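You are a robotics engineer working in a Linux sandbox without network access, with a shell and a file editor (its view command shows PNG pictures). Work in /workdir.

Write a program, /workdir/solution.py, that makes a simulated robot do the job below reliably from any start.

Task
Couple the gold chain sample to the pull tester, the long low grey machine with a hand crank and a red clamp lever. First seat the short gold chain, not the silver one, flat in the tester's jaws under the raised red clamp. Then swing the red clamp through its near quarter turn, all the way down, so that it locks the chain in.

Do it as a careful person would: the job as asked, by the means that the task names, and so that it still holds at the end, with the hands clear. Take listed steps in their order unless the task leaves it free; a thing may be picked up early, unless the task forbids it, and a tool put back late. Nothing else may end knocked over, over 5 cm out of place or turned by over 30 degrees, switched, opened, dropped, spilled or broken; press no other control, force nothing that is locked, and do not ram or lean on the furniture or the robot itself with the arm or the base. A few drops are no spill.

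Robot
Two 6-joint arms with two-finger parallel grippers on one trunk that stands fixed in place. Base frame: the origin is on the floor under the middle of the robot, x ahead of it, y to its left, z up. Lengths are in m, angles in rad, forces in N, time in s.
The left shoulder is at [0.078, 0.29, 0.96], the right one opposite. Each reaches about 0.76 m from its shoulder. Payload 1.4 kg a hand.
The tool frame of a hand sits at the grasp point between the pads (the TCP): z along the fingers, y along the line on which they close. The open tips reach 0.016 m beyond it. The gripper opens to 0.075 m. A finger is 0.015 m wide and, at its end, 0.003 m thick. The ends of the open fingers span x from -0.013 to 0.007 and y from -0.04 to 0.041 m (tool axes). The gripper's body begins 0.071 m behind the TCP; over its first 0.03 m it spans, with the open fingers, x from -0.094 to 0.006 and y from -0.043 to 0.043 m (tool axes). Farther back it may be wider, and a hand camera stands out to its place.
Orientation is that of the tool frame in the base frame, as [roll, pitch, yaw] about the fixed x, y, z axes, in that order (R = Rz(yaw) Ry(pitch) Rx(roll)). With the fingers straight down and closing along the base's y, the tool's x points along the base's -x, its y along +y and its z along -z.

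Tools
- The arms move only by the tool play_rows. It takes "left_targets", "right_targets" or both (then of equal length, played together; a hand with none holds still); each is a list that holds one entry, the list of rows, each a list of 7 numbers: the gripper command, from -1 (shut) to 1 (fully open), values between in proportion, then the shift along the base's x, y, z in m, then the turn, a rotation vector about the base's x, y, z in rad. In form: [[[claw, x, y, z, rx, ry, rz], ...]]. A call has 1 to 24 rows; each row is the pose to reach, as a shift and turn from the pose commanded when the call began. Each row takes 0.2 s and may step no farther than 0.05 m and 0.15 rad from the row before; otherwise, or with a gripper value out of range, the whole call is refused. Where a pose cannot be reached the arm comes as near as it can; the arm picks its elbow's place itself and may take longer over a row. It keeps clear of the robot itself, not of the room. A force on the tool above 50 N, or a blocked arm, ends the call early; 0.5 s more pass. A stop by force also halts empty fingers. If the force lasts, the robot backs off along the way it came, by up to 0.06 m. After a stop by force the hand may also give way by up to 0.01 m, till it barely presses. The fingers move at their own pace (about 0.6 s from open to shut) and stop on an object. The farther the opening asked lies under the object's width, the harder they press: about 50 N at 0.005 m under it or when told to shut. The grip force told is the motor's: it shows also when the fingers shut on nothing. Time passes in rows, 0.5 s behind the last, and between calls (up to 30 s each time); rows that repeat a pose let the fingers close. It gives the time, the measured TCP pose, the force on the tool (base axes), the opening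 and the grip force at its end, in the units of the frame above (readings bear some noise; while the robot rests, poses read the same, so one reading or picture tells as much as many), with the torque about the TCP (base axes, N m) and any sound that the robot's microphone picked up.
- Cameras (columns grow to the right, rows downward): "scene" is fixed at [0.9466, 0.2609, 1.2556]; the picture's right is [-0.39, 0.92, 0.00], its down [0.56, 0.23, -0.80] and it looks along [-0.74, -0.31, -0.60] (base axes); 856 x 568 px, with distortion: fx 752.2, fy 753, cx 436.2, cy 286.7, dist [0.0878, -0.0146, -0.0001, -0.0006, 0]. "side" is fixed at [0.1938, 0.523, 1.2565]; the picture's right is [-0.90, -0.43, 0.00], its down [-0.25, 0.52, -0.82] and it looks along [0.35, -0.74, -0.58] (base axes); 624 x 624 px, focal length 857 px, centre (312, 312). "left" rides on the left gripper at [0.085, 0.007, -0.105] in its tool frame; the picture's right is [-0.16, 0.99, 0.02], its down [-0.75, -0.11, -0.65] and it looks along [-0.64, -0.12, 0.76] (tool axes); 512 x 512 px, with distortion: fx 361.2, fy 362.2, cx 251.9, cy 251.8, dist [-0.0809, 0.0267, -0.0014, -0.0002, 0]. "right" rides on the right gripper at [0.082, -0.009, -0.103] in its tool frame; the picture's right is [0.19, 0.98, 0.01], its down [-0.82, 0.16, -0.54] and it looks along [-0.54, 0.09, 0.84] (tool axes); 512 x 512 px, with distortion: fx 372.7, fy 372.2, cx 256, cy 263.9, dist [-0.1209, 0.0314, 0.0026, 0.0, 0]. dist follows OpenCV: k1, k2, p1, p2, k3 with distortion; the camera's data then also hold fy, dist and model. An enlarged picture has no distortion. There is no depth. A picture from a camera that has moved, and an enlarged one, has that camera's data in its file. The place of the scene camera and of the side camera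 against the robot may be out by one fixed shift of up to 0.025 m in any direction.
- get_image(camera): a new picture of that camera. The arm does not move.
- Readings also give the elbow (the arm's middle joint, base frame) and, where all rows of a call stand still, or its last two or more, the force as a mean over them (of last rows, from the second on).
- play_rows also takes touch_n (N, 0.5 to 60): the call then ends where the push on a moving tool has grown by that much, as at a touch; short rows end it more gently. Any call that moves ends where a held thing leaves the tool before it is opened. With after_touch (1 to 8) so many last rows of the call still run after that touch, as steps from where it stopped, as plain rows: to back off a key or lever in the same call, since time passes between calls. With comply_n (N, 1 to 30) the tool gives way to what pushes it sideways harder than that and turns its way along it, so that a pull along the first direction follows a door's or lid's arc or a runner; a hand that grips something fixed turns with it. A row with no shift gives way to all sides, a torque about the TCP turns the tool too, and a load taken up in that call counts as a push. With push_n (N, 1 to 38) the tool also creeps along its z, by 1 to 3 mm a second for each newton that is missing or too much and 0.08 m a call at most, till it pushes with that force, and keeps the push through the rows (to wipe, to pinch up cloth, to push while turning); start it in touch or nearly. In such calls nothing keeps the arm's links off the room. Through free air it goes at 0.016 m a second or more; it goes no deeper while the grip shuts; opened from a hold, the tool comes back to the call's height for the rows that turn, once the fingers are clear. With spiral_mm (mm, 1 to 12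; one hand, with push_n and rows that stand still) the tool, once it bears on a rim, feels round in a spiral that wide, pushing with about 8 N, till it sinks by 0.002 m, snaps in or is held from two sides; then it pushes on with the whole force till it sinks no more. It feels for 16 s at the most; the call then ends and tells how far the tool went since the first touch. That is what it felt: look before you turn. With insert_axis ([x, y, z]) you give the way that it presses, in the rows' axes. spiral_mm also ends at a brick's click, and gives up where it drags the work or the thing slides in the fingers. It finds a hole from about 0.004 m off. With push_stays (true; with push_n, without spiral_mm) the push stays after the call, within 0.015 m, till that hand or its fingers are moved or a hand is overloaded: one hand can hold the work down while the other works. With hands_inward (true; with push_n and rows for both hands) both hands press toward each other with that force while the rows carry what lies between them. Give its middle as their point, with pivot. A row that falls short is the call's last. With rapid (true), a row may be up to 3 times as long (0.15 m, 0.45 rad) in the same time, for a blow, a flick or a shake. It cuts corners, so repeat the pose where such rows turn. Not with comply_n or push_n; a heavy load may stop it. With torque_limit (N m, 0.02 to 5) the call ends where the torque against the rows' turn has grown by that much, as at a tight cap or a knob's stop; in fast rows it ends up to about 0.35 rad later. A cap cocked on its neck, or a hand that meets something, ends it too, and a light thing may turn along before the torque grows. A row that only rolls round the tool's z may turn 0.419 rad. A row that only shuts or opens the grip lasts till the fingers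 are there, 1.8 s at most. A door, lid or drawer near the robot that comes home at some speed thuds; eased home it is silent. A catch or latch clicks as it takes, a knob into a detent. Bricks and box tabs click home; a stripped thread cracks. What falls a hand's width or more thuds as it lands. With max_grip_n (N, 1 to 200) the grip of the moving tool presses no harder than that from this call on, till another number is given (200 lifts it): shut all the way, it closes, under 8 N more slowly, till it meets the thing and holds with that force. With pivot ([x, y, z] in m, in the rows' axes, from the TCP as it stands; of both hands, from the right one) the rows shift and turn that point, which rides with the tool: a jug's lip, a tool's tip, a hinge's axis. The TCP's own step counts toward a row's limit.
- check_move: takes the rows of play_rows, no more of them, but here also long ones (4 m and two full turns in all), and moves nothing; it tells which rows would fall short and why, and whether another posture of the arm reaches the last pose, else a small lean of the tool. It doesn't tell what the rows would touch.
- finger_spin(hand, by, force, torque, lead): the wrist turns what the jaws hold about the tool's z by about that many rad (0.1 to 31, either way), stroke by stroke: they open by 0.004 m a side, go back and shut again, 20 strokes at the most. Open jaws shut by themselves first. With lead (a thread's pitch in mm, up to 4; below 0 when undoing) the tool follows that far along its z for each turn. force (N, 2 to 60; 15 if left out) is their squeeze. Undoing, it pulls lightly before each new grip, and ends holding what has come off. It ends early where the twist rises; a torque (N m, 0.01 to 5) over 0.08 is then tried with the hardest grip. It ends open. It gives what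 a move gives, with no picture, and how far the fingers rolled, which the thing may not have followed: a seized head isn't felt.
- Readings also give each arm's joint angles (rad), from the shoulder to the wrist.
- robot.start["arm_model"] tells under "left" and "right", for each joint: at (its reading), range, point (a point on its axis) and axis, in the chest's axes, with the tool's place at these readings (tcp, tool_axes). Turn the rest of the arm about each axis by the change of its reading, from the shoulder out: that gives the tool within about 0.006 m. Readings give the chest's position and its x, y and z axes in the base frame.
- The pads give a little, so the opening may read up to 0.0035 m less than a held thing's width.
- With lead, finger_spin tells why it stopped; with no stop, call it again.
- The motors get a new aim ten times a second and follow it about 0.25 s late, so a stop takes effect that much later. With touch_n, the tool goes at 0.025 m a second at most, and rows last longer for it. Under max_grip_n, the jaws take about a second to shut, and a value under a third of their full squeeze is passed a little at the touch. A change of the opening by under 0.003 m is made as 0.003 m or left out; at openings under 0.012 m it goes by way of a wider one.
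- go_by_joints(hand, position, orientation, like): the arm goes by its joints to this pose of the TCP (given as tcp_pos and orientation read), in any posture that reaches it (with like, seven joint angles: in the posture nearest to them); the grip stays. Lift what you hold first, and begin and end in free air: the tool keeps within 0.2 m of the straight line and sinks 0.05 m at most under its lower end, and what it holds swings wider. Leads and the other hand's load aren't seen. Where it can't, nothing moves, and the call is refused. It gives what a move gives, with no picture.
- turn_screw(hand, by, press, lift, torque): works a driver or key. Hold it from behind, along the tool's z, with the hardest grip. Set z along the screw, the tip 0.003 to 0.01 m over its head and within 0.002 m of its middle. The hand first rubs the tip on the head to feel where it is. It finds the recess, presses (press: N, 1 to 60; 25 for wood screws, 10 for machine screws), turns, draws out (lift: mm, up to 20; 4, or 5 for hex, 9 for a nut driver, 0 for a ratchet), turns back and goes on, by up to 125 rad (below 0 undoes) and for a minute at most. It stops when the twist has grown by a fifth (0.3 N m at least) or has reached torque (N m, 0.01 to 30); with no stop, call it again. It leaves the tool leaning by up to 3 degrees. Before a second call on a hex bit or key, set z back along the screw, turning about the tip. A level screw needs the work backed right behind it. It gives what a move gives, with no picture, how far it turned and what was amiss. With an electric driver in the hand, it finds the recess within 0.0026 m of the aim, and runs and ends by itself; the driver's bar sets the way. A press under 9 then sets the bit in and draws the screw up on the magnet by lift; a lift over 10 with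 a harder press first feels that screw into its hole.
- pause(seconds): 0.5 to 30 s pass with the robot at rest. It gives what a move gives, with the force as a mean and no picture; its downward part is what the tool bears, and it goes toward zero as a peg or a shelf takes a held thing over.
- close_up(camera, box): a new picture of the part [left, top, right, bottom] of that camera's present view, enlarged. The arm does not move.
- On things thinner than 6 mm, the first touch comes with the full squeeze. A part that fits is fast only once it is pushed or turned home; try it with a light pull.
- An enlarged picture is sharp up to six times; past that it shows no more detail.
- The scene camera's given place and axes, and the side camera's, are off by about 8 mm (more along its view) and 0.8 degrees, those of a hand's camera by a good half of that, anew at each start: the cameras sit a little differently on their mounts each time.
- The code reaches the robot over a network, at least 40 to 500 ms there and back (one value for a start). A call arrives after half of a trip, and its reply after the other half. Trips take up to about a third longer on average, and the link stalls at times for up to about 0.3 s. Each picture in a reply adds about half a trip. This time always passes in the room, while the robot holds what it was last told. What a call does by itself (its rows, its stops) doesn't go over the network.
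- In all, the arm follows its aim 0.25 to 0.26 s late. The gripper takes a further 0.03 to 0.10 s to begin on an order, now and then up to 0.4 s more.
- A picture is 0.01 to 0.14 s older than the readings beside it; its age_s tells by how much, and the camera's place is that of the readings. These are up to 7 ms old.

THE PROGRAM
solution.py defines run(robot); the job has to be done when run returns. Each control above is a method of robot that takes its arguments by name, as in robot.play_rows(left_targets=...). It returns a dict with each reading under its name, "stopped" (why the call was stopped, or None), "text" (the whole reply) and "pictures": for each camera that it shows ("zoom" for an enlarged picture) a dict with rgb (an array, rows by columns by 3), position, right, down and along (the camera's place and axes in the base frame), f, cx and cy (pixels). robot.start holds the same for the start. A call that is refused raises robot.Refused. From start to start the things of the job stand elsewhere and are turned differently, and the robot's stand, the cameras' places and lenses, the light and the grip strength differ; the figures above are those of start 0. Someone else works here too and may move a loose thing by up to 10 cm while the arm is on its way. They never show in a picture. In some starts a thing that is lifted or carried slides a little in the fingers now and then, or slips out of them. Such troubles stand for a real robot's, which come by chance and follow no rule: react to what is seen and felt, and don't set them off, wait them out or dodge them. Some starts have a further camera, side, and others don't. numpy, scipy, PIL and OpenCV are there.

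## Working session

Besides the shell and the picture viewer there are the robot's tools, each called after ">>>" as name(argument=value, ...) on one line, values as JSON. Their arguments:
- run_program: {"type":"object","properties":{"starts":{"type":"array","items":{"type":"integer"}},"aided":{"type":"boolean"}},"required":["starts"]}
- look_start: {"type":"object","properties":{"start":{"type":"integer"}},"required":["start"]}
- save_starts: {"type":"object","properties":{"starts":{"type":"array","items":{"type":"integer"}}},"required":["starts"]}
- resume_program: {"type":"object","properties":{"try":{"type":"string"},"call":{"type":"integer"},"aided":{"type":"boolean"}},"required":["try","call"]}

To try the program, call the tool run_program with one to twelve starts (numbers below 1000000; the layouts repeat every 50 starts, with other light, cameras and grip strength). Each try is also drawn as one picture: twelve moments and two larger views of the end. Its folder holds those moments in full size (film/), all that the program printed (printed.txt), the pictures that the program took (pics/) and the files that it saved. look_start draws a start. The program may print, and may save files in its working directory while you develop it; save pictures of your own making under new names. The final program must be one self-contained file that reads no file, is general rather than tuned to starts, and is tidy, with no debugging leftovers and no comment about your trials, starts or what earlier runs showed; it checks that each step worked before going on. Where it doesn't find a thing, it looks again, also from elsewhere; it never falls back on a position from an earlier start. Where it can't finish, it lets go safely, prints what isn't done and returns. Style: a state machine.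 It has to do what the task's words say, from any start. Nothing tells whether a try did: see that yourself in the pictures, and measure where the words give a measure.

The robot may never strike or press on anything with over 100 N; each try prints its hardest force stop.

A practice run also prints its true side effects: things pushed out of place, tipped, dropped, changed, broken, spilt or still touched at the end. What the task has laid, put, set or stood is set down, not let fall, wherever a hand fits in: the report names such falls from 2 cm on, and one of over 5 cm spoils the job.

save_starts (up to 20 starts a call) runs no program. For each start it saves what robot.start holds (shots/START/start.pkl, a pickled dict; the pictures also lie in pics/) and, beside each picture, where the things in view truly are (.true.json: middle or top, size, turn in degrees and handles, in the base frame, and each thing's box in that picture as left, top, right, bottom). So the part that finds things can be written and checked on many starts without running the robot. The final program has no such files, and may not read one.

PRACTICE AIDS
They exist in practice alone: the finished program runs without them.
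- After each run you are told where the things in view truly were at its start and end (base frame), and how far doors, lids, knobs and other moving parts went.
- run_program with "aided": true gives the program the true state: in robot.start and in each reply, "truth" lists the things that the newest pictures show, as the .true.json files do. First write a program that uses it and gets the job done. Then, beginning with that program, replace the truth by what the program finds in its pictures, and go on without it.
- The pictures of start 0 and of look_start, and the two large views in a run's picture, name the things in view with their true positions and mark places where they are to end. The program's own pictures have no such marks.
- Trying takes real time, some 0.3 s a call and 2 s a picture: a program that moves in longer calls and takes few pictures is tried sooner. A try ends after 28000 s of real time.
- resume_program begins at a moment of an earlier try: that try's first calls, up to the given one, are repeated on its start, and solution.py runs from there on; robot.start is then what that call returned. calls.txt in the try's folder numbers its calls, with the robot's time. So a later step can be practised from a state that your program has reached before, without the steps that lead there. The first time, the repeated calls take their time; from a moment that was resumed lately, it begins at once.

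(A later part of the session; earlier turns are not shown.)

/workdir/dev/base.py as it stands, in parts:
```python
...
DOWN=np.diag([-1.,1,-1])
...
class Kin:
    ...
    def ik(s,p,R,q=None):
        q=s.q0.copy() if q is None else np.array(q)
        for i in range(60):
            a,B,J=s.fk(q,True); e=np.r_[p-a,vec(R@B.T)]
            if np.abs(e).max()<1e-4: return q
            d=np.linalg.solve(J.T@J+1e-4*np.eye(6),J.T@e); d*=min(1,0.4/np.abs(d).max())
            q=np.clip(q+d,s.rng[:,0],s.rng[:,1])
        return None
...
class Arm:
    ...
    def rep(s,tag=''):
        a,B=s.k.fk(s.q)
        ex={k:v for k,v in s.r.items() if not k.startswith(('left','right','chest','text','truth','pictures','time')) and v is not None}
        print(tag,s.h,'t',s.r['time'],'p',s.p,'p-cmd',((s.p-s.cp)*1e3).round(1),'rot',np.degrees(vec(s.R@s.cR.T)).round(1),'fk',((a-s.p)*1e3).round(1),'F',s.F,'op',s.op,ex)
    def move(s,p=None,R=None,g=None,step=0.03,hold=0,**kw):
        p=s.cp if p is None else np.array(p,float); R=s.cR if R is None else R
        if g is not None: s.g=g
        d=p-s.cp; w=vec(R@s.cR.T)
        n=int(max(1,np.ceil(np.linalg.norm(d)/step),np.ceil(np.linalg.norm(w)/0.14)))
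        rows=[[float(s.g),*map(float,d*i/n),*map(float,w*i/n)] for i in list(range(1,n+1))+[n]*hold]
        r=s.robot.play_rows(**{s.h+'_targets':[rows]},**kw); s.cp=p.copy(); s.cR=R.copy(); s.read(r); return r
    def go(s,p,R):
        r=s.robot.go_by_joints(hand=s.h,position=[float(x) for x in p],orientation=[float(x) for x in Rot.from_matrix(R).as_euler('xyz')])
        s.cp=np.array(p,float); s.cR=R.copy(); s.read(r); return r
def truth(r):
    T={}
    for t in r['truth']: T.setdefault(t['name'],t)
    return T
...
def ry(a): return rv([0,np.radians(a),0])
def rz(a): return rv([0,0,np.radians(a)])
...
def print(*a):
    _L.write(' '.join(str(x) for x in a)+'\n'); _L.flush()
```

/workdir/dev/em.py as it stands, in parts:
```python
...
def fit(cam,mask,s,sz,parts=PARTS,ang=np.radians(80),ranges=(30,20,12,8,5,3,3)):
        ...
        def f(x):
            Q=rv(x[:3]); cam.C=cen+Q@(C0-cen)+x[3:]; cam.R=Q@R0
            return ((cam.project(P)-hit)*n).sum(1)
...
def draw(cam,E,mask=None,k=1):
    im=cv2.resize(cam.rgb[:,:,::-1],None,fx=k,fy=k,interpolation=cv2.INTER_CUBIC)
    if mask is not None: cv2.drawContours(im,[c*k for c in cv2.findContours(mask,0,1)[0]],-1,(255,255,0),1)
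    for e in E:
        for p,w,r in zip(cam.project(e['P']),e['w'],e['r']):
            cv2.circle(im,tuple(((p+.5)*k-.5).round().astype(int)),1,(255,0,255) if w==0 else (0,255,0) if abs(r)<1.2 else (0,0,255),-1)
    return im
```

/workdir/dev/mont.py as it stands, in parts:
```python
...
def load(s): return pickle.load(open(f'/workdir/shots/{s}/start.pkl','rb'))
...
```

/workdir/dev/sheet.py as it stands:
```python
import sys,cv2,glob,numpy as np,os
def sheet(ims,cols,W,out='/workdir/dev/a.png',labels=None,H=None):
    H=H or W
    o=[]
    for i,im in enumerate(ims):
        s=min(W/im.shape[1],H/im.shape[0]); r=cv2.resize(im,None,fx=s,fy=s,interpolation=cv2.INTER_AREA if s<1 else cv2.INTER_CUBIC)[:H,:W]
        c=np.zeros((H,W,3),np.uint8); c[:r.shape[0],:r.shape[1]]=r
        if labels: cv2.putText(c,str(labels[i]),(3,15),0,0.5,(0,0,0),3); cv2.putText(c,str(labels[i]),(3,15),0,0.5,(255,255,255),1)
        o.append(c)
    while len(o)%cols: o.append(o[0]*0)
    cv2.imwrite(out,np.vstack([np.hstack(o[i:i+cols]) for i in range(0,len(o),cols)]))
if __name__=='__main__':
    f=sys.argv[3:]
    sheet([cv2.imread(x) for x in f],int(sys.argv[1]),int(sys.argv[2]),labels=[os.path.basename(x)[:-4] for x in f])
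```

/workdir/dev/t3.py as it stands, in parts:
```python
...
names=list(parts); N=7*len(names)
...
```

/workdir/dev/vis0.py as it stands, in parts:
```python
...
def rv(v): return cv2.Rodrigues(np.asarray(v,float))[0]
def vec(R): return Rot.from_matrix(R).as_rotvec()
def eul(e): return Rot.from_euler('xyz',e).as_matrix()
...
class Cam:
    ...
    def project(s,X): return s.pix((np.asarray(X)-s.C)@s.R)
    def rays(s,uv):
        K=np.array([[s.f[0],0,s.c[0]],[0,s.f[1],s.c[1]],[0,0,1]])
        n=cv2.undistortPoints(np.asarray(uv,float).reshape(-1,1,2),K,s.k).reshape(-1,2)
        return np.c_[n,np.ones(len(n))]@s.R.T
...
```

```bash
cd /workdir/dev; export OMP_NUM_THREADS=1 OPENBLAS_NUM_THREADS=1; python t3.py | tail -19; cat > t4.py <<'E'
from em import *
V=pickle.load(open('V2.pkl','rb')); parts=pickle.load(open('parts.pkl','rb')); names=list(parts)
ims=[];lab=[]; st={}
for c,m,t,cn,r,C0,R0,s,i in V:
    E,a,b=fit(c,m,t[4],t[5],parts,ranges=(3,))
    for e in E:
        q=st.setdefault(names[e['i']],np.zeros(3)); q+=[len(e['w']),(e['w']>0).sum(),((e['w']>0)&(abs(e['r'])<1.2)).sum()]
    if (s,i) in((11,10),(11,22),(2,35),(27,41),(5,21),(2,10)): ims.append(draw(c,E,None,2)); lab.append(f'{s} {i}')
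    if cn in('left','right'):
        Y=rv([0,0,t[3]]); Rt=Y.T@eul(r[cn+'_orientation']); p=Y.T@(np.array(r[cn+'_tcp_pos'])-t[:3])
        dR=c.R@R0.T; dp=c.C+dR@(p-C0)-p
        print(s,i,cn[0],f'{a}/{b}','rot',np.degrees(vec(dR)).round(1),'tool',np.degrees(Rt.T@vec(dR)).round(1),'dp',(dp*1e3).round(1),'tool',(Rt.T@dp*1e3).round(1))
print({k:(v[1:]/v[0]).round(2).tolist() for k,v in st.items()})
sheet(ims,3,640,labels=lab)
E
python t4.py
```

```text
[np.int64(19714), np.int64(21469)]
plate [ -56.8   62.2 -210.1  210.4  -48.6  -40.7    0.8]
bed [ -37.4   42.6 -185.6  185.8  -40.2    0.3    3.3]
blue [-32.6  37.9  70.4 180.6   1.   45.7   9.4]
end [ -32.3   37.6 -183.2 -148.     0.2   71.1    3.1]
fix [-22.2  27.5  47.7  68.3   0.8  20.2   0.6]
car [-22.1  27.3 -74.4 -50.3   0.3  37.    1.3]
postl [30.5 42.5 29.8 40.4 -0.9 23.4  2.2]
postr [ 30.5  42.5 -40.4 -29.8  -0.9  23.4   2.2]
label [-38.1 -38.  -70.4  70.4 -31.7  -8.9   0. ]
lcd [-16.6   5.8 105.2 165.7  47.9  48.    0. ]
bezel [-20.    9.4 101.6 169.2  45.9  47.5   0. ]
swb [-4.2 29.5 74.5 96.2 46.1 47.   0. ]
sw [ 0.  26.  78.  92.  48.2 56.   2. ]
legl [-58.6  -9.9  27.8  38.6 -10.    0.6   0.2]
legr [-58.6  -9.9 -38.6 -27.8 -10.    0.6   0.2]
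bar [-67.9 -56.7 -42.1  42.2  -0.    7.6   1.3]
stem [-80.  -66.   -5.    5.    2.    9.    1.5]
handle [-91.  -77.6 -30.   30.    7.2  20.6   6.7]
11 8 l 370/389 rot [ 1.5 -0.1 -2.6] tool [-0.5  0.1  3. ] dp [ 3.   1.  -2.5] tool [-1.9  1.2  3.3]
11 10 l 419/448 rot [ 2.   0.  -2.6] tool [-0.7  0.1  3.2] dp [ 4.7  2.1 -4.1] tool [-2.6  2.2  5.7]
11 12 l 402/433 rot [ 1.7  0.1 -2.9] tool [-0.6  0.1  3.3] dp [ 4.1  1.6 -4.8] tool [-2.1  1.7  6. ]
11 14 l 283/289 rot [ 1.1  0.  -2.8] tool [-0.5  0.4  2.9] dp [ 3.1 -2.6 -4.6] tool [-3.4 -0.6  5. ]
11 16 l 308/340 rot [ 2.4  0.  -2.4] tool [0.1 0.6 3.4] dp [ 2.6 -2.5 -6.4] tool [-2.4 -1.6  6.7]
11 20 l 259/305 rot [ 2.5  0.  -2.7] tool [0.  0.5 3.6] dp [ 1.9 -3.6 -7. ] tool [-3.6 -2.5  6.8]
11 22 l 305/321 rot [ 2.5  0.3 -2.7] tool [0.3 0.5 3.6] dp [ 2.4 -3.4 -7. ] tool [-3.4 -2.2  7.1]
11 24 l 407/435 rot [ 2.1  0.1 -2.9] tool [-0.6  0.   3.5] dp [ 2.9  0.8 -4.8] tool [-0.5  0.7  5.6]
11 27 r 337/357 rot [-1.4  1.  -0.4] tool [ 1.5  0.9 -0.1] dp [ -3.9 -10.   -0.6] tool [  3.2 -10.2  -0.6]
11 29 r 418/445 rot [-1.5  1.1 -0.5] tool [ 1.6  1.1 -0.2] dp [ -2.6 -10.3  -1.8] tool [  3.  -10.4   0.5]
11 31 r 401/423 rot [-1.5  1.3 -0.3] tool [ 1.6  1.3 -0.2] dp [-2.6 -9.3 -1.3] tool [ 2.9 -9.3  0.4]
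11 33 r 207/225 rot [-1.2  1.3 -0.3] tool [0.1 1.8 0.1] dp [ 0.8 -7.3  1. ] tool [ 4.  -6.2 -0.8]
11 35 r 303/327 rot [-1.6  1.  -0.4] tool [-1.   1.6 -0.6] dp [ 4.5 -7.6 -0.3] tool [ 7.6 -3.6  2.9]
11 39 r 250/286 rot [-1.8  1.3 -0.2] tool [-1.3  1.6 -0.9] dp [ 4.4 -5.2 -0.2] tool [ 5.2 -3.5  2.8]
11 41 r 284/301 rot [-1.8  1.5 -0.2] tool [-1.4  1.6 -0.8] dp [ 4.5 -5.2 -0.4] tool [ 5.1 -3.5  3. ]
11 43 r 406/422 rot [-1.6  1.1 -0.2] tool [ 1.5  1.2 -0.5] dp [-3.2 -8.8 -2.3] tool [ 3.9 -8.7  0.9]
2 8 l 301/334 rot [-0.5 -0.9 -0.1] tool [ 0.5 -0.9 -0.1] dp [ -0.4 -10.   -0.4] tool [ -0.  -10.    0.6]
2 10 l 250/261 rot [-0.3 -1.2 -0.2] tool [-0.5 -1.1  0.2] dp [-5.2 -9.6 -3.5] tool [ -1.7 -11.    2.5]
2 12 l 226/263 rot [ 0.1 -0.9  0.3] tool [-0.9  0.2 -0.2] dp [-6.8 -4.6 -5.8] tool [-4.5 -9.   1. ]
2 16 l 210/239 rot [-0.1 -1.1 -0.2] tool [-1.1 -0.2  0.1] dp [-7.4 -6.1 -6.2] tool [-6.  -9.6  0.8]
2 18 l 216/235 rot [-0.2 -1.1 -0.3] tool [-1.1 -0.4  0.1] dp [-7.4 -6.6 -6. ] tool [-6.6 -9.5  0.7]
2 21 r 226/256 rot [ 2.6  2.2 -3.2] tool [-1.8  2.2  3.7] dp [ 3.   3.4 -1.2] tool [-2.5  3.5  1.8]
2 23 r 273/303 rot [ 2.8  1.4 -2.7] tool [-1.9  1.4  3.4] dp [ 0.2  2.8 -4.8] tool [1.2 2.7 4.7]
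2 25 r 209/233 rot [ 2.7  1.3 -2.9] tool [-2.   1.3  3.4] dp [ 1.3  1.  -5.1] tool [-0.2  1.   5.3]
2 27 r 95/98 rot [ 2.2  0.7 -3.5] tool [-2.2 -0.5  3.6] dp [-4.5  3.4 -6.8] tool [1.3 6.1 6.2]
2 29 r 238/257 rot [ 2.7  1.4 -2.6] tool [-1.9 -0.8  3.5] dp [ -1.3  -4.4 -12.9] tool [ 2.9  8.2 10.6]
2 33 r 199/220 rot [ 2.6  1.2 -2.3] tool [-1.6 -0.8  3.2] dp [ -1.4  -3.2 -12.3] tool [1.9 8.2 9.6]
2 35 r 155/181 rot [ 2.8  1.  -2.2] tool [-1.5 -1.   3.2] dp [ -1.   -4.  -12.4] tool [ 2.7  7.8 10. ]
2 37 r 283/300 rot [ 2.8  1.  -2.5] tool [-2.   1.   3.3] dp [-0.7  2.2 -6.3] tool [2.5 2.2 5.8]
5 8 l 240/265 rot [0.5 0.6 0.7] tool [-0.8  0.6 -0.5] dp [-11.6   4.5  13.9] tool [  6.    4.7 -17. ]
5 10 l 244/266 rot [0.5 0.5 0.5] tool [-0.2  0.7 -0.4] dp [-7.5  6.4 13.2] tool [  7.9   1.7 -14.4]
5 12 l 311/334 rot [0.5 0.5 0.4] tool [ 0.5  0.7 -0. ] dp [-6.7  8.4  9.4] tool [  8.5  -0.3 -11.4]
5 17 r 297/330 rot [-1.8  0.1 -0.4] tool [ 1.8  0.2 -0.2] dp [ 2.2 -2.2  0.4] tool [-2.1 -2.2  0.4]
5 19 r 393/422 rot [-1.6  0.3 -0.3] tool [ 1.6  0.3 -0.4] dp [-0.4  1.5 -1.7] tool [1.  1.5 1.4]
5 21 r 403/437 rot [-1.7  0.5 -0.3] tool [ 1.7  0.5 -0.4] dp [ 0.   2.6 -2.1] tool [0.7 2.6 2. ]
5 23 r 221/234 rot [-1.8  1.  -0.1] tool [ 0.7  1.9 -0.2] dp [-1.9  1.9 -1.3] tool [0.4 2.8 0.9]
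5 25 r 304/317 rot [-1.4  0.1 -0.7] tool [-0.1  1.5 -0.2] dp [-3.1 -3.3 -4.4] tool [3.3 5.  2. ]
5 29 r 281/302 rot [-1.4  0.4 -0.3] tool [-0.4  1.3 -0.5] dp [-3.4  0.3 -4.1] tool [-0.3  5.2  1.3]
5 31 r 246/291 rot [-1.7  0.8 -0.5] tool [-0.8  1.7 -0.6] dp [-3.   1.  -4.2] tool [-1.   4.8  1.7]
5 33 r 387/410 rot [-1.7  0.5 -0.3] tool [ 1.7  0.5 -0.5] dp [-0.2  2.  -2.4] tool [1.1 2.  2.1]
27 8 l 332/372 rot [1.5 0.4 2.4] tool [-2.2  0.5 -1.7] dp [ 5.   2.  -2.8] tool [-3.7  2.4  4.3]
27 10 l 408/443 rot [1.3 0.  2.2] tool [-2.1  0.  -1.5] dp [ 5.9  2.2 -3.4] tool [-3.8  2.3  5.5]
27 12 l 413/437 rot [ 1.7 -0.1  2.2] tool [-2.3 -0.1 -1.5] dp [ 2.4  0.2 -4.3] tool [-0.7  0.2  4.8]
27 14 l 207/229 rot [2.4 0.4 2.2] tool [-1.9  2.1 -1.8] dp [ 1.6  1.5 -2.5] tool [0.1 1.8 2.7]
27 16 l 303/338 rot [ 1.4 -0.8  2.6] tool [-0.8  2.6 -1.3] dp [ 2.1  5.  -3. ] tool [5.  0.1 3.6]
27 20 l 290/314 rot [ 1.5 -0.6  2.5] tool [-0.6  2.6 -1.1] dp [-0.1  2.8 -4.5] tool [ 2.8 -2.8  3.6]
27 22 l 294/312 rot [ 1.5 -0.4  2.5] tool [-0.4  2.7 -1.1] dp [-0.5  2.8 -4.8] tool [ 2.8 -3.2  3.6]
27 24 l 403/426 rot [ 1.4 -0.1  2. ] tool [-2.1 -0.1 -1.2] dp [ 4.   0.5 -4.2] tool [-1.8  0.5  5.5]
27 27 r 316/356 rot [-3.   1.9  3.9] tool [ 1.6  1.8 -4.7] dp [ 0.1 -2.1  0.9] tool [-0.6 -2.1 -0.8]
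27 29 r 378/407 rot [-3.4  1.8  3.8] tool [ 1.5  1.8 -4.8] dp [-0.1 -3.8 -0.4] tool [ 0.2 -3.8  0.3]
27 31 r 412/433 rot [-3.   1.7  4.1] tool [ 1.4  1.6 -4.9] dp [-1.9 -3.6 -0.4] tool [ 1.9 -3.6 -0.3]
27 33 r 224/233 rot [-2.3  1.6  4.2] tool [ 0.2  2.2 -4.6] dp [-0.1 -1.8  2.8] tool [ 0.8 -1.6 -2.8]
27 35 r 285/310 rot [-4.8  0.5  3. ] tool [-0.5  2.2 -5.2] dp [ 2.3 -4.2 -0. ] tool [ 4.2 -1.9  1.3]
27 39 r 284/297 rot [-4.8  0.6  3.3] tool [-0.5  2.  -5.5] dp [ 1.6 -3.6 -1.1] tool [ 3.6 -0.7  1.8]
27 41 r 310/320 rot [-4.7  0.7  3.3] tool [-0.6  1.9 -5.4] dp [ 1.5 -3.9 -1.2] tool [ 3.9 -0.5  1.8]
27 43 r 373/398 rot [-3.5  1.9  4. ] tool [ 1.5  1.9 -5.2] dp [-1.1 -2.2 -1. ] tool [ 1.5 -2.2  0.4]
{'plate': [0.8, 0.79], 'bed': [0.8, 0.75], 'blue': [0.67, 0.59], 'end': [0.55, 0.46], 'fix': [0.76, 0.66], 'car': [0.74, 0.63], 'postl': [0.89, 0.7], 'postr': [0.89, 0.69], 'label': [0.88, 0.85], 'lcd': [0.61, 0.61], 'bezel': [0.64, 0.64], 'swb': [0.66, 0.65], 'legl': [0.89, 0.84], 'legr': [0.88, 0.82], 'bar': [0.8, 0.74], 'handle': [0.7, 0.5]}
```

View /workdir/dev/a.png

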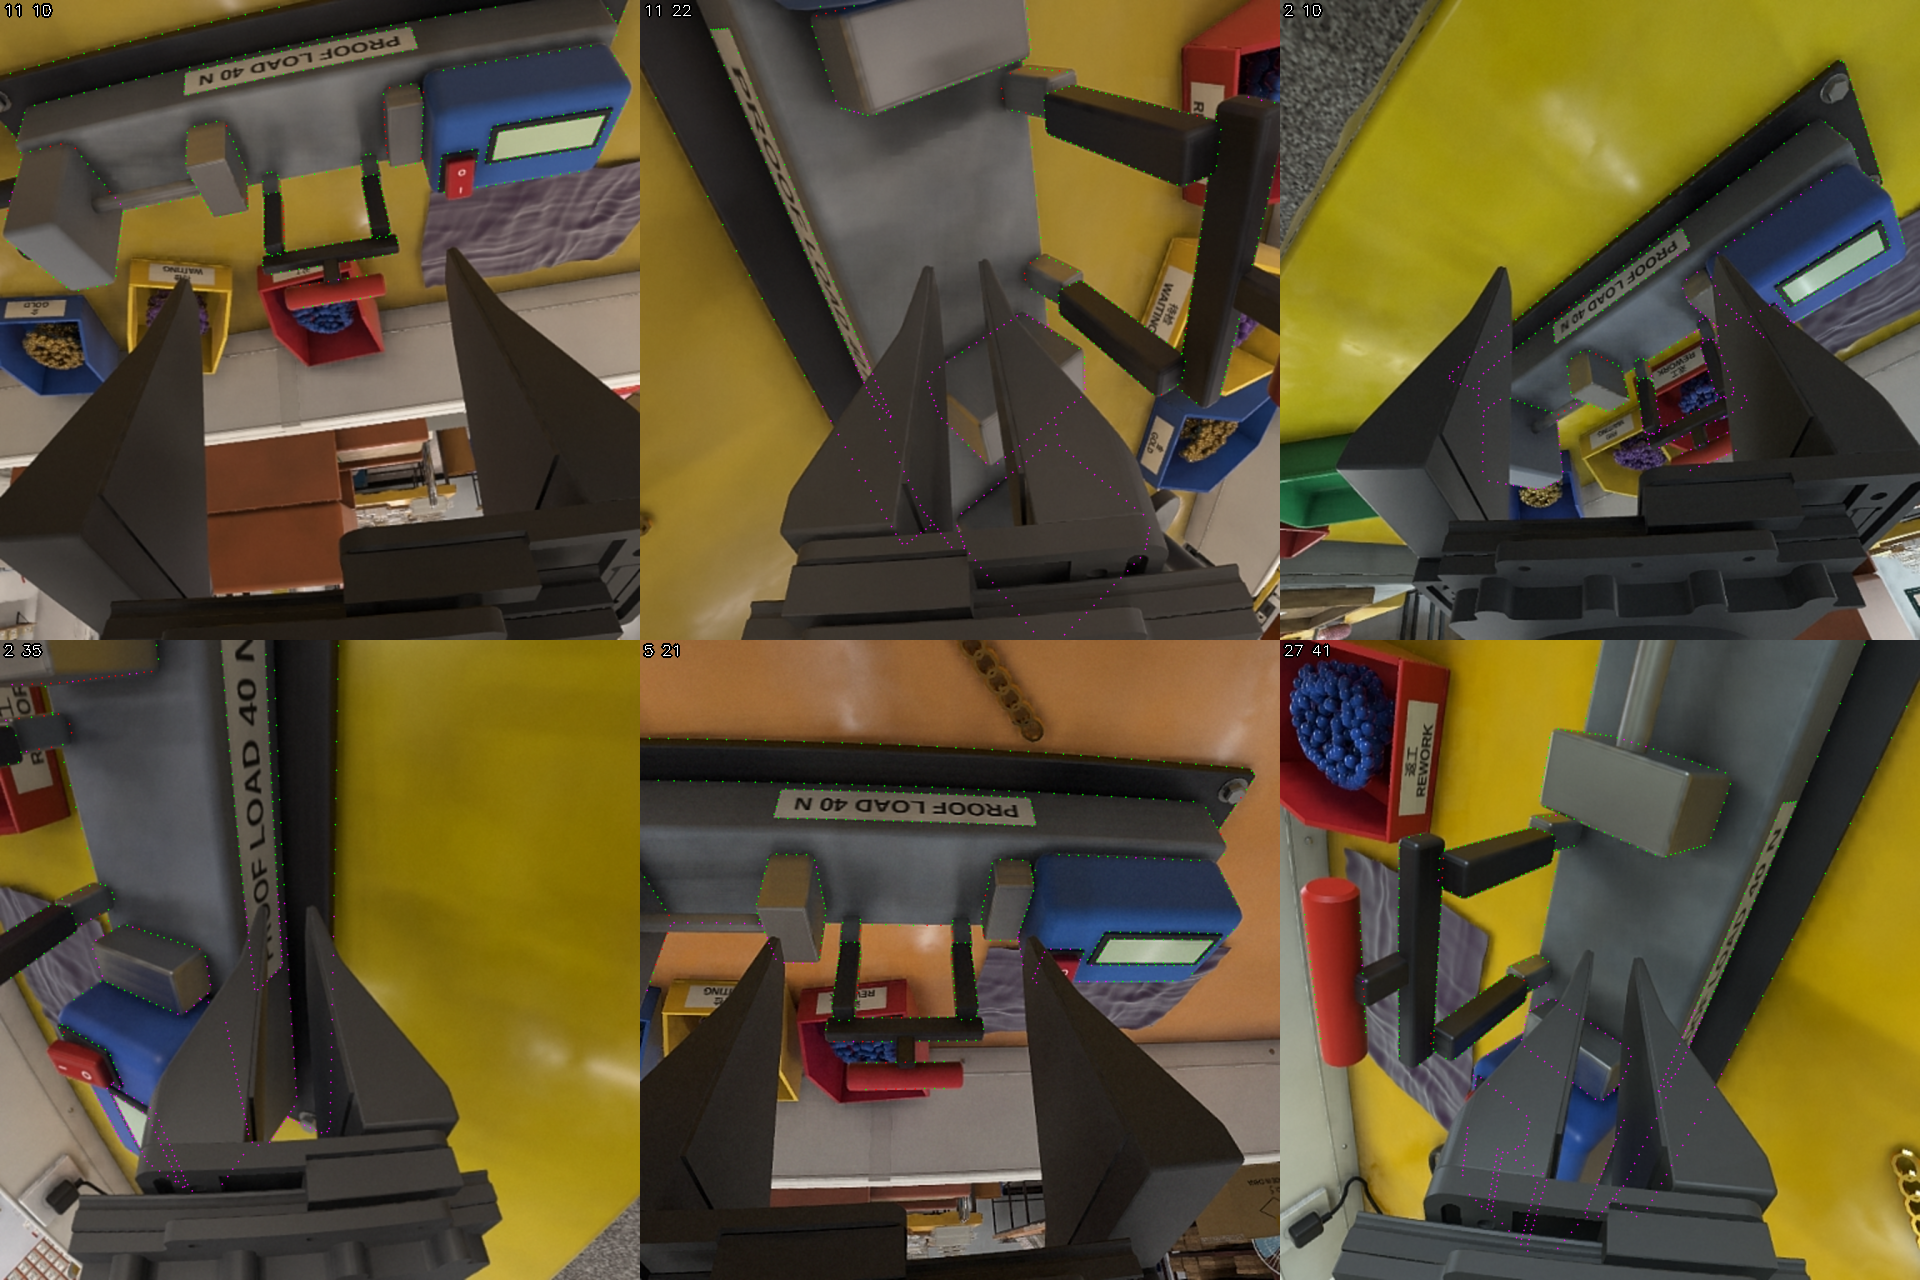

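```bash
cd /workdir/dev; export OMP_NUM_THREADS=1; cat > t5.py <<'E'
from em import *
def tool_cam(p,r,h):
    c=Cam(p); R=eul(r[h+'_orientation']); c.C=R.T@(c.C-r[h+'_tcp_pos']); c.R=R.T@c.R; return c
out=[]; ims=[]; mounts=[]
for s in range(40):
    d=pickle.load(open(f'../shots/{s}/start.pkl','rb'))
    for h in('left','right'):
        c=tool_cam(d['pictures'][h],d,h); o=d[h+'_opening']/2
        mounts.append(np.r_[c.C*1e3,c.R[:,2],c.R[:,0],c.f[0]])
        rgb=cv2.GaussianBlur(c.rgb.astype(np.float32),(0,0),.7); ch=rgb[...,0]-rgb[...,2]
        tips=[]; cons=[]
        for sg in(-1,1):
            u=c.project([-.002,sg*(o+.0015),.016]); dirn=u-c.project([-.006,sg*(o+.007),-.01]); dirn/=np.linalg.norm(dirn)
            x,y=u.astype(int); w=ch[y-25:y+45,x-40:x+40]
            bg=np.percentile(w,75)
            if bg<50: break
            m=(ch<bg*.5).astype(np.uint8); n,L,st,_=cv2.connectedComponentsWithStats(m[y-25:y+45,x-40:x+40])
            if n<2: break
            k=1+st[1:,4].argmax()
            if st[k,1]==0 or st[k,4]>1700: break
            q=np.argwhere(L==k)[:,::-1]+[x-40,y-25]; pr=q@dirn
            tip=q[pr>pr.max()-2].mean(0); tip+=dirn*(pr.max()+.3-tip@dirn); tips.append(tip)
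        if len(tips)<2: continue
        D=c.rays(tips); a=np.linalg.lstsq(np.c_[-D[0],D[1]],[0,2*o+.003,0],rcond=None)[0]
        P=c.C+D*a[:,None]; out.append(np.r_[P.mean(0)*1e3,(P[1]-P[0])*1e3,s,h=='left'])
out=np.array(out); print(out.round(1)); print(np.median(out,0),out.std(0)); m=np.array(mounts); print(m.mean(0),m.min(0),m.max(0),sep='\n')
d=pickle.load(open(f'../shots/12/start.pkl','rb'))
ims=[]
for h in('left','right'):
    im=d['pictures'][h]['rgb'][:,:,::-1]; ims.append(np.clip(255*(im/255.)**.6,0,255).astype(np.uint8))
sheet(ims,2,768)
E
python t5.py
```

```text
[[ 5.  -0.3  9.6 -0.4 78.1 -0.3 12.   0. ]
 [ 8.5 -0.2  5.4  0.1 78.   0.1 18.   0. ]
 [ 3.6  3.   7.2  0.5 78.   0.3 22.   1. ]
 [-0.2 -1.  20.   0.5 77.9  0.3 24.   1. ]
 [ 4.6  4.2  7.4 -0.6 77.9 -0.5 24.   0. ]
 [ 5.5  1.6 10.  -0.4 78.  -0.3 25.   0. ]
 [ 1.7 -1.9  8.5  0.2 78.1  0.2 26.   0. ]
 [ 3.5 -2.7  6.7 -0.6 78.  -0.4 31.   1. ]
 [ 1.   2.3 21.2 -0.1 78.  -0.1 31.   0. ]
 [-0.4 -6.  16.2  0.9 77.9  0.6 32.   1. ]
 [ 0.5  1.9  9.8 -0.2 77.9 -0.1 32.   0. ]
 [ 5.8  1.2  9.1  0.4 78.   0.3 33.   0. ]]
[ 3.579  0.515  9.386 -0.01  77.996 -0.007 25.5    0.   ] [2.642 2.708 5.033 0.474 0.071 0.331 6.162 0.471]
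[  83.11     0.815 -105.134   -0.612    0.007    0.786    0.006    0.992   -0.004  365.617]
[  76.107  -13.632 -108.991   -0.675   -0.124    0.736   -0.205    0.979   -0.106  314.5  ]
[  89.401   15.077 -101.859   -0.535    0.131    0.84     0.19     1.       0.102  410.6  ]
```

View /workdir/dev/a.png

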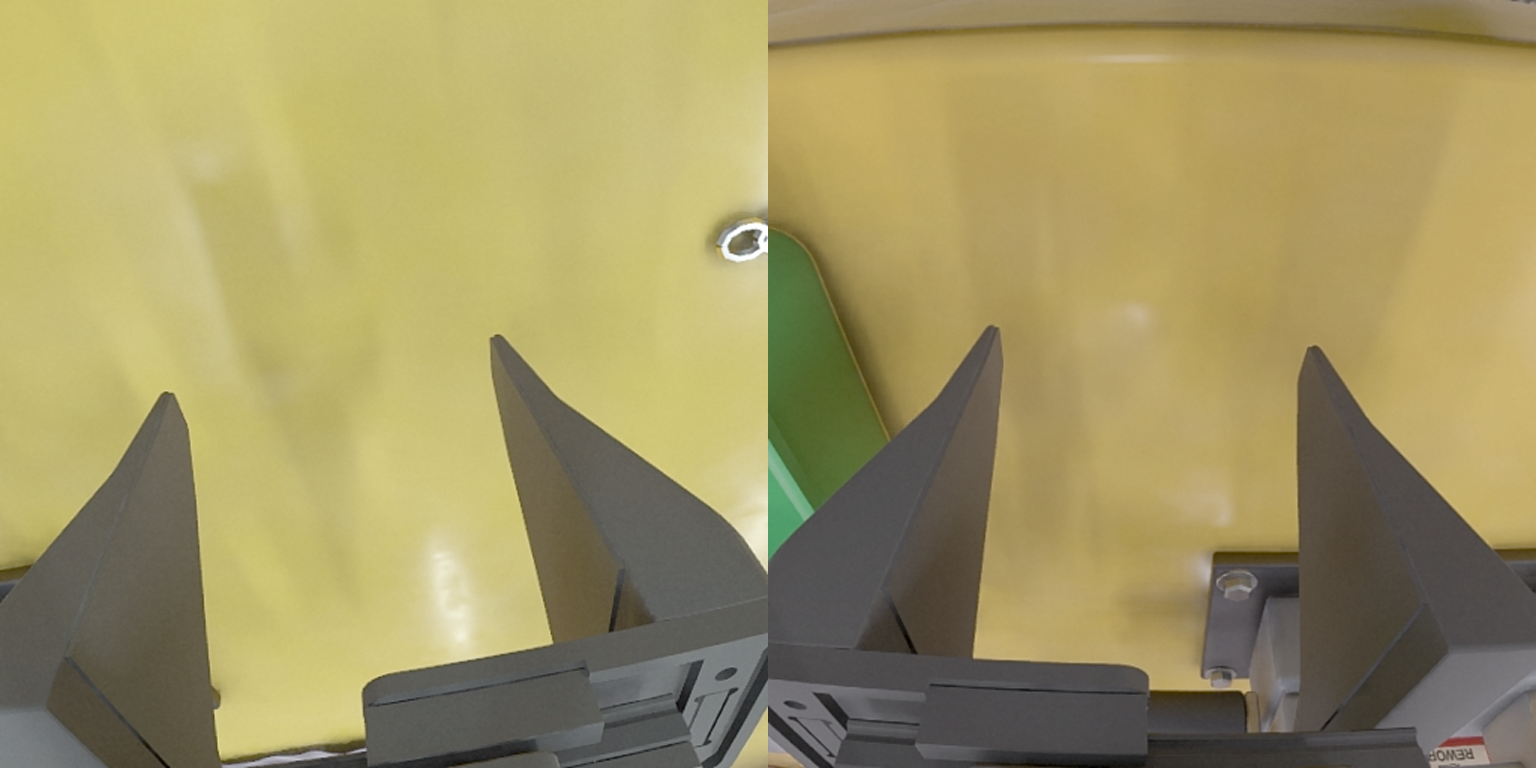

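```bash
cd /workdir; cat > dev/e2.py <<'E'
def main(robot):
    T=truth(robot.start); J=np.array(T['pull tester jaws']['top']); Y=rz(T['pull tester jaws']['yaw']+90)
    tz=T['chain test length']['foot_top_z'][0]
    chains=[np.array(t['centre']) for t in robot.start['truth'] if t['name'].startswith('chain')]
    A={h:Arm(robot,h) for h in ('left','right')}
    for h,sg in (('left',1),('right',-1)):
        a=A[h]; a.move([a.p[0],a.p[1],max(a.p[2],J[2]+0.2)]); a.move([0.27,sg*0.36,J[2]+0.25],DOWN); a.rep('park')
    L,Rr=A['left'],A['right']
    if abs(J[0]-0.558)<0.002:
        L.move([0.36,0.08,1.0],DOWN,0)
        Rr.move([0.36,-0.1,1.05],rz(90)@ry(-53)@DOWN,1,hold=2); Rr.rep('peer')
        for R in (DOWN,rz(-90)@DOWN):
            L.move([0.36,0.08,0.98],R,0,hold=2)
            p=robot.get_image(camera='right')['pictures']['right']
            d=L.p-L.R[:,2]*0.03-p['position']; z=d@p['along']
            u,v=p['cx']+p['f']*(d@p['right'])/z, p['cy']+p['f']*(d@p['down'])/z
            robot.close_up(camera='right',box=[int(u-70),int(v-70),int(u+70),int(v+70)])
        for h,sg in (('right',-1),('left',1)): A[h].move([0.27,sg*0.36,J[2]+0.25],DOWN,1)
    for h,sg in (('left',1),('right',-1)):
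        a=A[h]
        for y in (0.08,0.13,0.03,0.18,-0.02):
            P=J+Y@[-0.15,sg*y,0]; P[2]=tz
            if min(np.linalg.norm(P-c) for c in chains)>0.09: break
        R=Y@DOWN
        if a.k.ik(P+[0,0,0.07],R) is None: continue
        for g in (1,0.2,-0.6,-1):
            a.move(P+[0,0,0.06],R,g,hold=3); a.rep('g'); robot.get_image(camera=h)
        a.move(P+[0,0,0.045],R,-0.5,hold=1); a.rep('pre')
        r=a.move(P+[0,0,-0.01],step=0.005,touch_n=4); a.rep('touch'); print(r['text'][:60],r['text'][-200:])
        robot.get_image(camera=h)
        a.cp=a.p.copy()
        a.move(hold=3); a.rep('hold')
        for i in range(4): a.move(a.cp+[0,0,0.004],hold=2); a.rep('up')
        for i in range(8): a.move(a.cp-[0,0,0.003],hold=2); a.rep('down')
        robot.get_image(camera=h)
        a.move(a.cp+[0,0,0.04],hold=2); a.rep('up')
        a.move(a.cp-[0,0,0.02],hold=2); a.rep('down')
        a.move(hold=12,push_n=4); a.rep('push')
        a.move(hold=3); a.rep('hold')
        a.move(a.cp+[0,0,0.1],hold=2); a.rep('up')
        a.go([0.27,sg*0.36,J[2]+0.25],DOWN); a.rep('go')
E
cat dev/base.py dev/e2.py > solution.py
```

```text
(no output)
```

>>> run_program(starts=[11,27,8], aided=true)

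```text
start 11: the program ran to its end; ended at 106 s after 76 calls; force stops 0; side effects: none; picture: runs/006_start11/film.png
truly, at the start (base frame, m): chain test length middle [0.379, -0.095, 0.719], turned 147.0 degrees; pull tester jaws top [0.558, -0.019, 0.765], turned -86.0 degrees; pull tester clamp middle [0.59, -0.017, 0.841], turned to 80.0 degrees (shut 0.0, open 80.0); pull tester power switch middle [0.564, 0.072, 0.817], turned to -0.0 degrees (shut 0.0, open 24.0); chain test length middle [0.398, 0.263, 0.719], turned -86.0 degrees; pull tester crank middle [0.579, -0.247, 0.775], turned to 0.0 degrees (shut 0.0, open 360.0)
truly, at the end (base frame, m): chain test length middle [0.379, -0.095, 0.719], turned 147.0 degrees; pull tester jaws top [0.558, -0.019, 0.765], turned -86.0 degrees; pull tester clamp middle [0.59, -0.017, 0.841], turned to 80.0 degrees (shut 0.0, open 80.0); chain test length middle [0.398, 0.263, 0.719], turned -86.0 degrees; magnifying glass middle [0.533, 0.479, 0.725], turned -91.0 degrees; pull tester crank middle [0.579, -0.247, 0.775], turned to 0.0 degrees (shut 0.0, open 360.0); green pass tub middle [0.523, -0.513, 0.741], turned -123.0 degrees
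truly, parts that move: pull tester clamp turns from 0 (shut) to 80 (open) degrees: 80 at the start, 80 to 80 on the way, 80 at the end; pull tester power switch turns from 0 (shut) to 24 (open) degrees: -0 at the start, -0 to -0 on the way, -0 at the end; pull tester crank turns from 0 (shut) to 360 (open) degrees: 0 at the start, 0 to 0 on the way, 0 at the end

start 27: the program ran to its end; ended at 103 s after 66 calls; force stops 0; side effects: none; picture: runs/006_start27/film.png
truly, at the start (base frame, m): chain test length middle [0.364, 0.024, 0.668], turned -42.0 degrees; pull tester jaws top [0.526, -0.04, 0.709], turned -87.0 degrees; pull tester clamp middle [0.554, -0.038, 0.775], turned to 80.0 degrees (shut 0.0, open 80.0); pull tester power switch middle [0.533, 0.04, 0.754], turned to -0.0 degrees (shut 0.0, open 24.0); chain test length middle [0.398, 0.271, 0.668], turned -87.0 degrees; pull tester crank middle [0.541, -0.237, 0.717], turned to 0.0 degrees (shut 0.0, open 360.0); magnifying glass middle [0.57, 0.318, 0.674], turned -11.0 degrees
truly, at the end (base frame, m): chain test length middle [0.364, 0.024, 0.668], turned -42.0 degrees; pull tester jaws top [0.526, -0.04, 0.709], turned -87.0 degrees; pull tester clamp middle [0.554, -0.038, 0.775], turned to 80.0 degrees (shut 0.0, open 80.0); chain test length middle [0.398, 0.271, 0.668], turned -87.0 degrees; nickel tester power switch middle [0.446, 0.57, 0.753], turned to -0.0 degrees (shut 0.0, open 24.0); green pass tub middle [0.474, -0.419, 0.689], turned -125.0 degrees; nickel tester test button middle [0.447, 0.617, 0.757], slid to -0.0 (shut 0.0, open 0.004); pull tester crank middle [0.541, -0.237, 0.717], turned to 0.0 degrees (shut 0.0, open 360.0);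 magnifying glass middle [0.57, 0.318, 0.674], turned -11.0 degrees
truly, parts that move: pull tester clamp turns from 0 (shut) to 80 (open) degrees: 80 at the start, 80 to 80 on the way, 80 at the end; pull tester power switch turns from 0 (shut) to 24 (open) degrees: -0 at the start, -0 to -0 on the way, -0 at the end; pull tester crank turns from 0 (shut) to 360 (open) degrees: 0 at the start, 0 to 0 on the way, 0 at the end; nickel tester power switch turns from 0 (shut) to 24 (open) degrees: -0 at the start, -0 to -0 on the way, -0 at the end; nickel tester test button slides from 0 (shut) to 4 (open) mm: -0 at the start, -0 to -0 on the way, -0 at the end

start 8: the program ran to its end; ended at 85 s after 66 calls; force stops 0; side effects: none; picture: runs/006_start8/film.png
truly, at the start (base frame, m): chain test length middle [0.358, -0.025, 0.67], turned 69.0 degrees; pull tester jaws top [0.53, -0.019, 0.713], turned -89.0 degrees; pull tester clamp middle [0.561, -0.019, 0.786], turned to 80.0 degrees (shut 0.0, open 80.0); pull tester power switch middle [0.542, 0.068, 0.762], turned to -0.0 degrees (shut 0.0, open 24.0); chain test length middle [0.401, 0.357, 0.67], turned -89.0 degrees; pull tester crank middle [0.537, -0.239, 0.722], turned to 0.0 degrees (shut 0.0, open 360.0)
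truly, at the end (base frame, m): chain test length middle [0.358, -0.025, 0.67], turned 69.0 degrees; pull tester jaws top [0.53, -0.019, 0.713], turned -89.0 degrees; pull tester clamp middle [0.561, -0.019, 0.786], turned to 80.0 degrees (shut 0.0, open 80.0); chain test length middle [0.401, 0.357, 0.67], turned -89.0 degrees; green pass tub middle [0.462, -0.475, 0.691], turned -94.0 degrees; pull tester crank middle [0.537, -0.239, 0.722], turned to 0.0 degrees (shut 0.0, open 360.0); pull tester power switch middle [0.542, 0.068, 0.762], turned to -0.0 degrees (shut 0.0, open 24.0)
truly, parts that move: pull tester clamp turns from 0 (shut) to 80 (open) degrees: 80 at the start, 80 to 80 on the way, 80 at the end; pull tester power switch turns from 0 (shut) to 24 (open) degrees: -0 at the start, -0 to -0 on the way, -0 at the end; pull tester crank turns from 0 (shut) to 360 (open) degrees: 0 at the start, 0 to 0 on the way, 0 at the end
```

```bash
cd /workdir; cut -c1-330 runs/006_start11/dbg.txt | sed -e 's/fk \[[^]]*\]//' | sed -n 7,32p; python dev/sheet.py 4 480 $(ls runs/006_start11/pics/*.png | tail -n +5 | head -4)
```

```text
g left t 34.5 p [0.398  0.0614 0.7799] p-cmd [-4.8 11.1  3.9] rot [-0.7 -0.5 -0. ]  F [-3.5  2.9  1.5] op 0.0 {}
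pre left t 35.8 p [0.4005 0.0599 0.7662] p-cmd [-2.3  9.6  5.2] rot [-0.7 -0.6 -0. ]  F [-1.5  0.9  2. ] op 0.0189 {}
touch left t 37.0 p [0.4    0.0601 0.7586] p-cmd [-2.8  9.8 52.6] rot [-0.6 -0.3  0. ]  F [ 4.  -2.4 -2.1] op 0.0189 {'stopped': "stopped in row 3 (left hand): the force on the tool changed by as much as was asked; the commanded pose now lies on the row's line, as far along as the tool got", 'stopped in row 3 
time: 37.0
left_tcp_pos: [0.4, 0.0601, 0.7586]
left_orientat 0.0], [0.0, 1.0, 0.0], [0.0, 0.0, 1.0]]
stopped in row 3 (left hand): the force on the tool changed by as much as was asked; the commanded pose now lies on the row's line, as far along as the tool got
hold left t 38.7 p [0.4002 0.0605 0.7584] p-cmd [ 0.2  0.4 -0.2] rot [-0.6 -0.3  0.1]  F [ 0.9 -0.2 -1.1] op 0.0189 {}
up left t 39.9 p [0.3994 0.0607 0.7586] p-cmd [-0.6  0.6 -4. ] rot [-0.5 -0.   0.1]  F [ 3.  -0.9 -2.3] op 0.0189 {}
up left t 41.2 p [0.3984 0.0619 0.7621] p-cmd [-1.6  1.8 -4.5] rot [-0.4  0.2  0.1]  F [ 2.9 -1.6 -1.6] op 0.0189 {}
up left t 42.5 p [0.3976 0.0622 0.7649] p-cmd [-2.4  2.1 -5.7] rot [-0.2  0.4  0.1]  F [ 0.   1.4 -1.7] op 0.0189 {}
up left t 43.7 p [0.3974 0.0621 0.7691] p-cmd [-2.6  2.  -5.5] rot [-0.2  0.4 -0. ]  F [-0.1  0.4 -2.2] op 0.0189 {}
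down left t 45.0 p [0.3979 0.0617 0.769 ] p-cmd [-2.1  1.6 -2.6] rot [-0.3  0.3 -0. ]  F [ 0.1  0.4 -1.3] op 0.0189 {}
down left t 46.2 p [0.3989 0.061  0.7686] p-cmd [-1.1  0.9 -0. ] rot [-0.4 -0.  -0. ]  F [-1.2  1.1 -0.1] op 0.0189 {}
down left t 47.5 p [0.4008 0.06   0.7683] p-cmd [ 0.8 -0.1  2.7] rot [-0.8 -0.5 -0. ]  F [ 0.5 -0.4  0.2] op 0.0189 {}
down left t 48.8 p [0.4019 0.0592 0.768 ] p-cmd [ 1.9 -0.9  5.4] rot [-0.8 -0.7 -0. ]  F [-0.7  1.5  1.2] op 0.0189 {}
down left t 50.0 p [0.4031 0.0583 0.7676] p-cmd [ 3.1 -1.8  8. ] rot [-1. -1. -0.]  F [-0.9  1.2  2.1] op 0.0189 {}
down left t 51.3 p [0.4043 0.058  0.7648] p-cmd [ 4.3 -2.1  8.2] rot [-1.2 -1.2  0.1]  F [-1.2  1.   2. ] op 0.0189 {}
down left t 52.6 p [0.4044 0.0579 0.7617] p-cmd [ 4.4 -2.2  8.1] rot [-1.2 -1.2  0.1]  F [-0.1 -0.8  1.3] op 0.0189 {}
down left t 53.8 p [0.4037 0.0581 0.7586] p-cmd [ 3.7 -2.   8. ] rot [-1.1 -1.2  0.1]  F [-0.9  1.   1.4] op 0.0189 {}
up left t 55.5 p [0.3966 0.0628 0.7861] p-cmd [-3.4  2.7 -4.5] rot [-0.2  0.4 -0. ]  F [-1.1  0.9 -1.9] op 0.0189 {}
down left t 56.9 p [0.4047 0.0575 0.7812] p-cmd [ 4.7 -2.6 10.6] rot [-1.4 -1.6  0. ]  F [-0.2  0.3  1.1] op 0.0189 {}
push left t 60.2 p [0.4035 0.0576 0.7396] p-cmd [  3.5  -2.5 -31. ] rot [-1.2 -1.2 -0. ]  F [-0.9  0.2  1.6] op 0.0189 {}
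hold left t 61.6 p [0.4035 0.0576 0.7396] p-cmd [  3.5  -2.5 -31. ] rot [-1.2 -1.2 -0. ]  F [-0.8  0.7  1. ] op 0.0189 {}
up left t 63.5 p [0.3975 0.0614 0.8261] p-cmd [ -2.5   1.3 -44.5] rot [-0.2  0.4 -0.1]  F [ 0.2 -0.3 -2.4] op 0.0189 {}
go left t 64.8 p [0.2715 0.3616 1.0142] p-cmd [ 1.5  1.6 -0.8] rot [0.6 0.  0.4]  F [4.2 0.4 2.9] op 0.0189 {}
```

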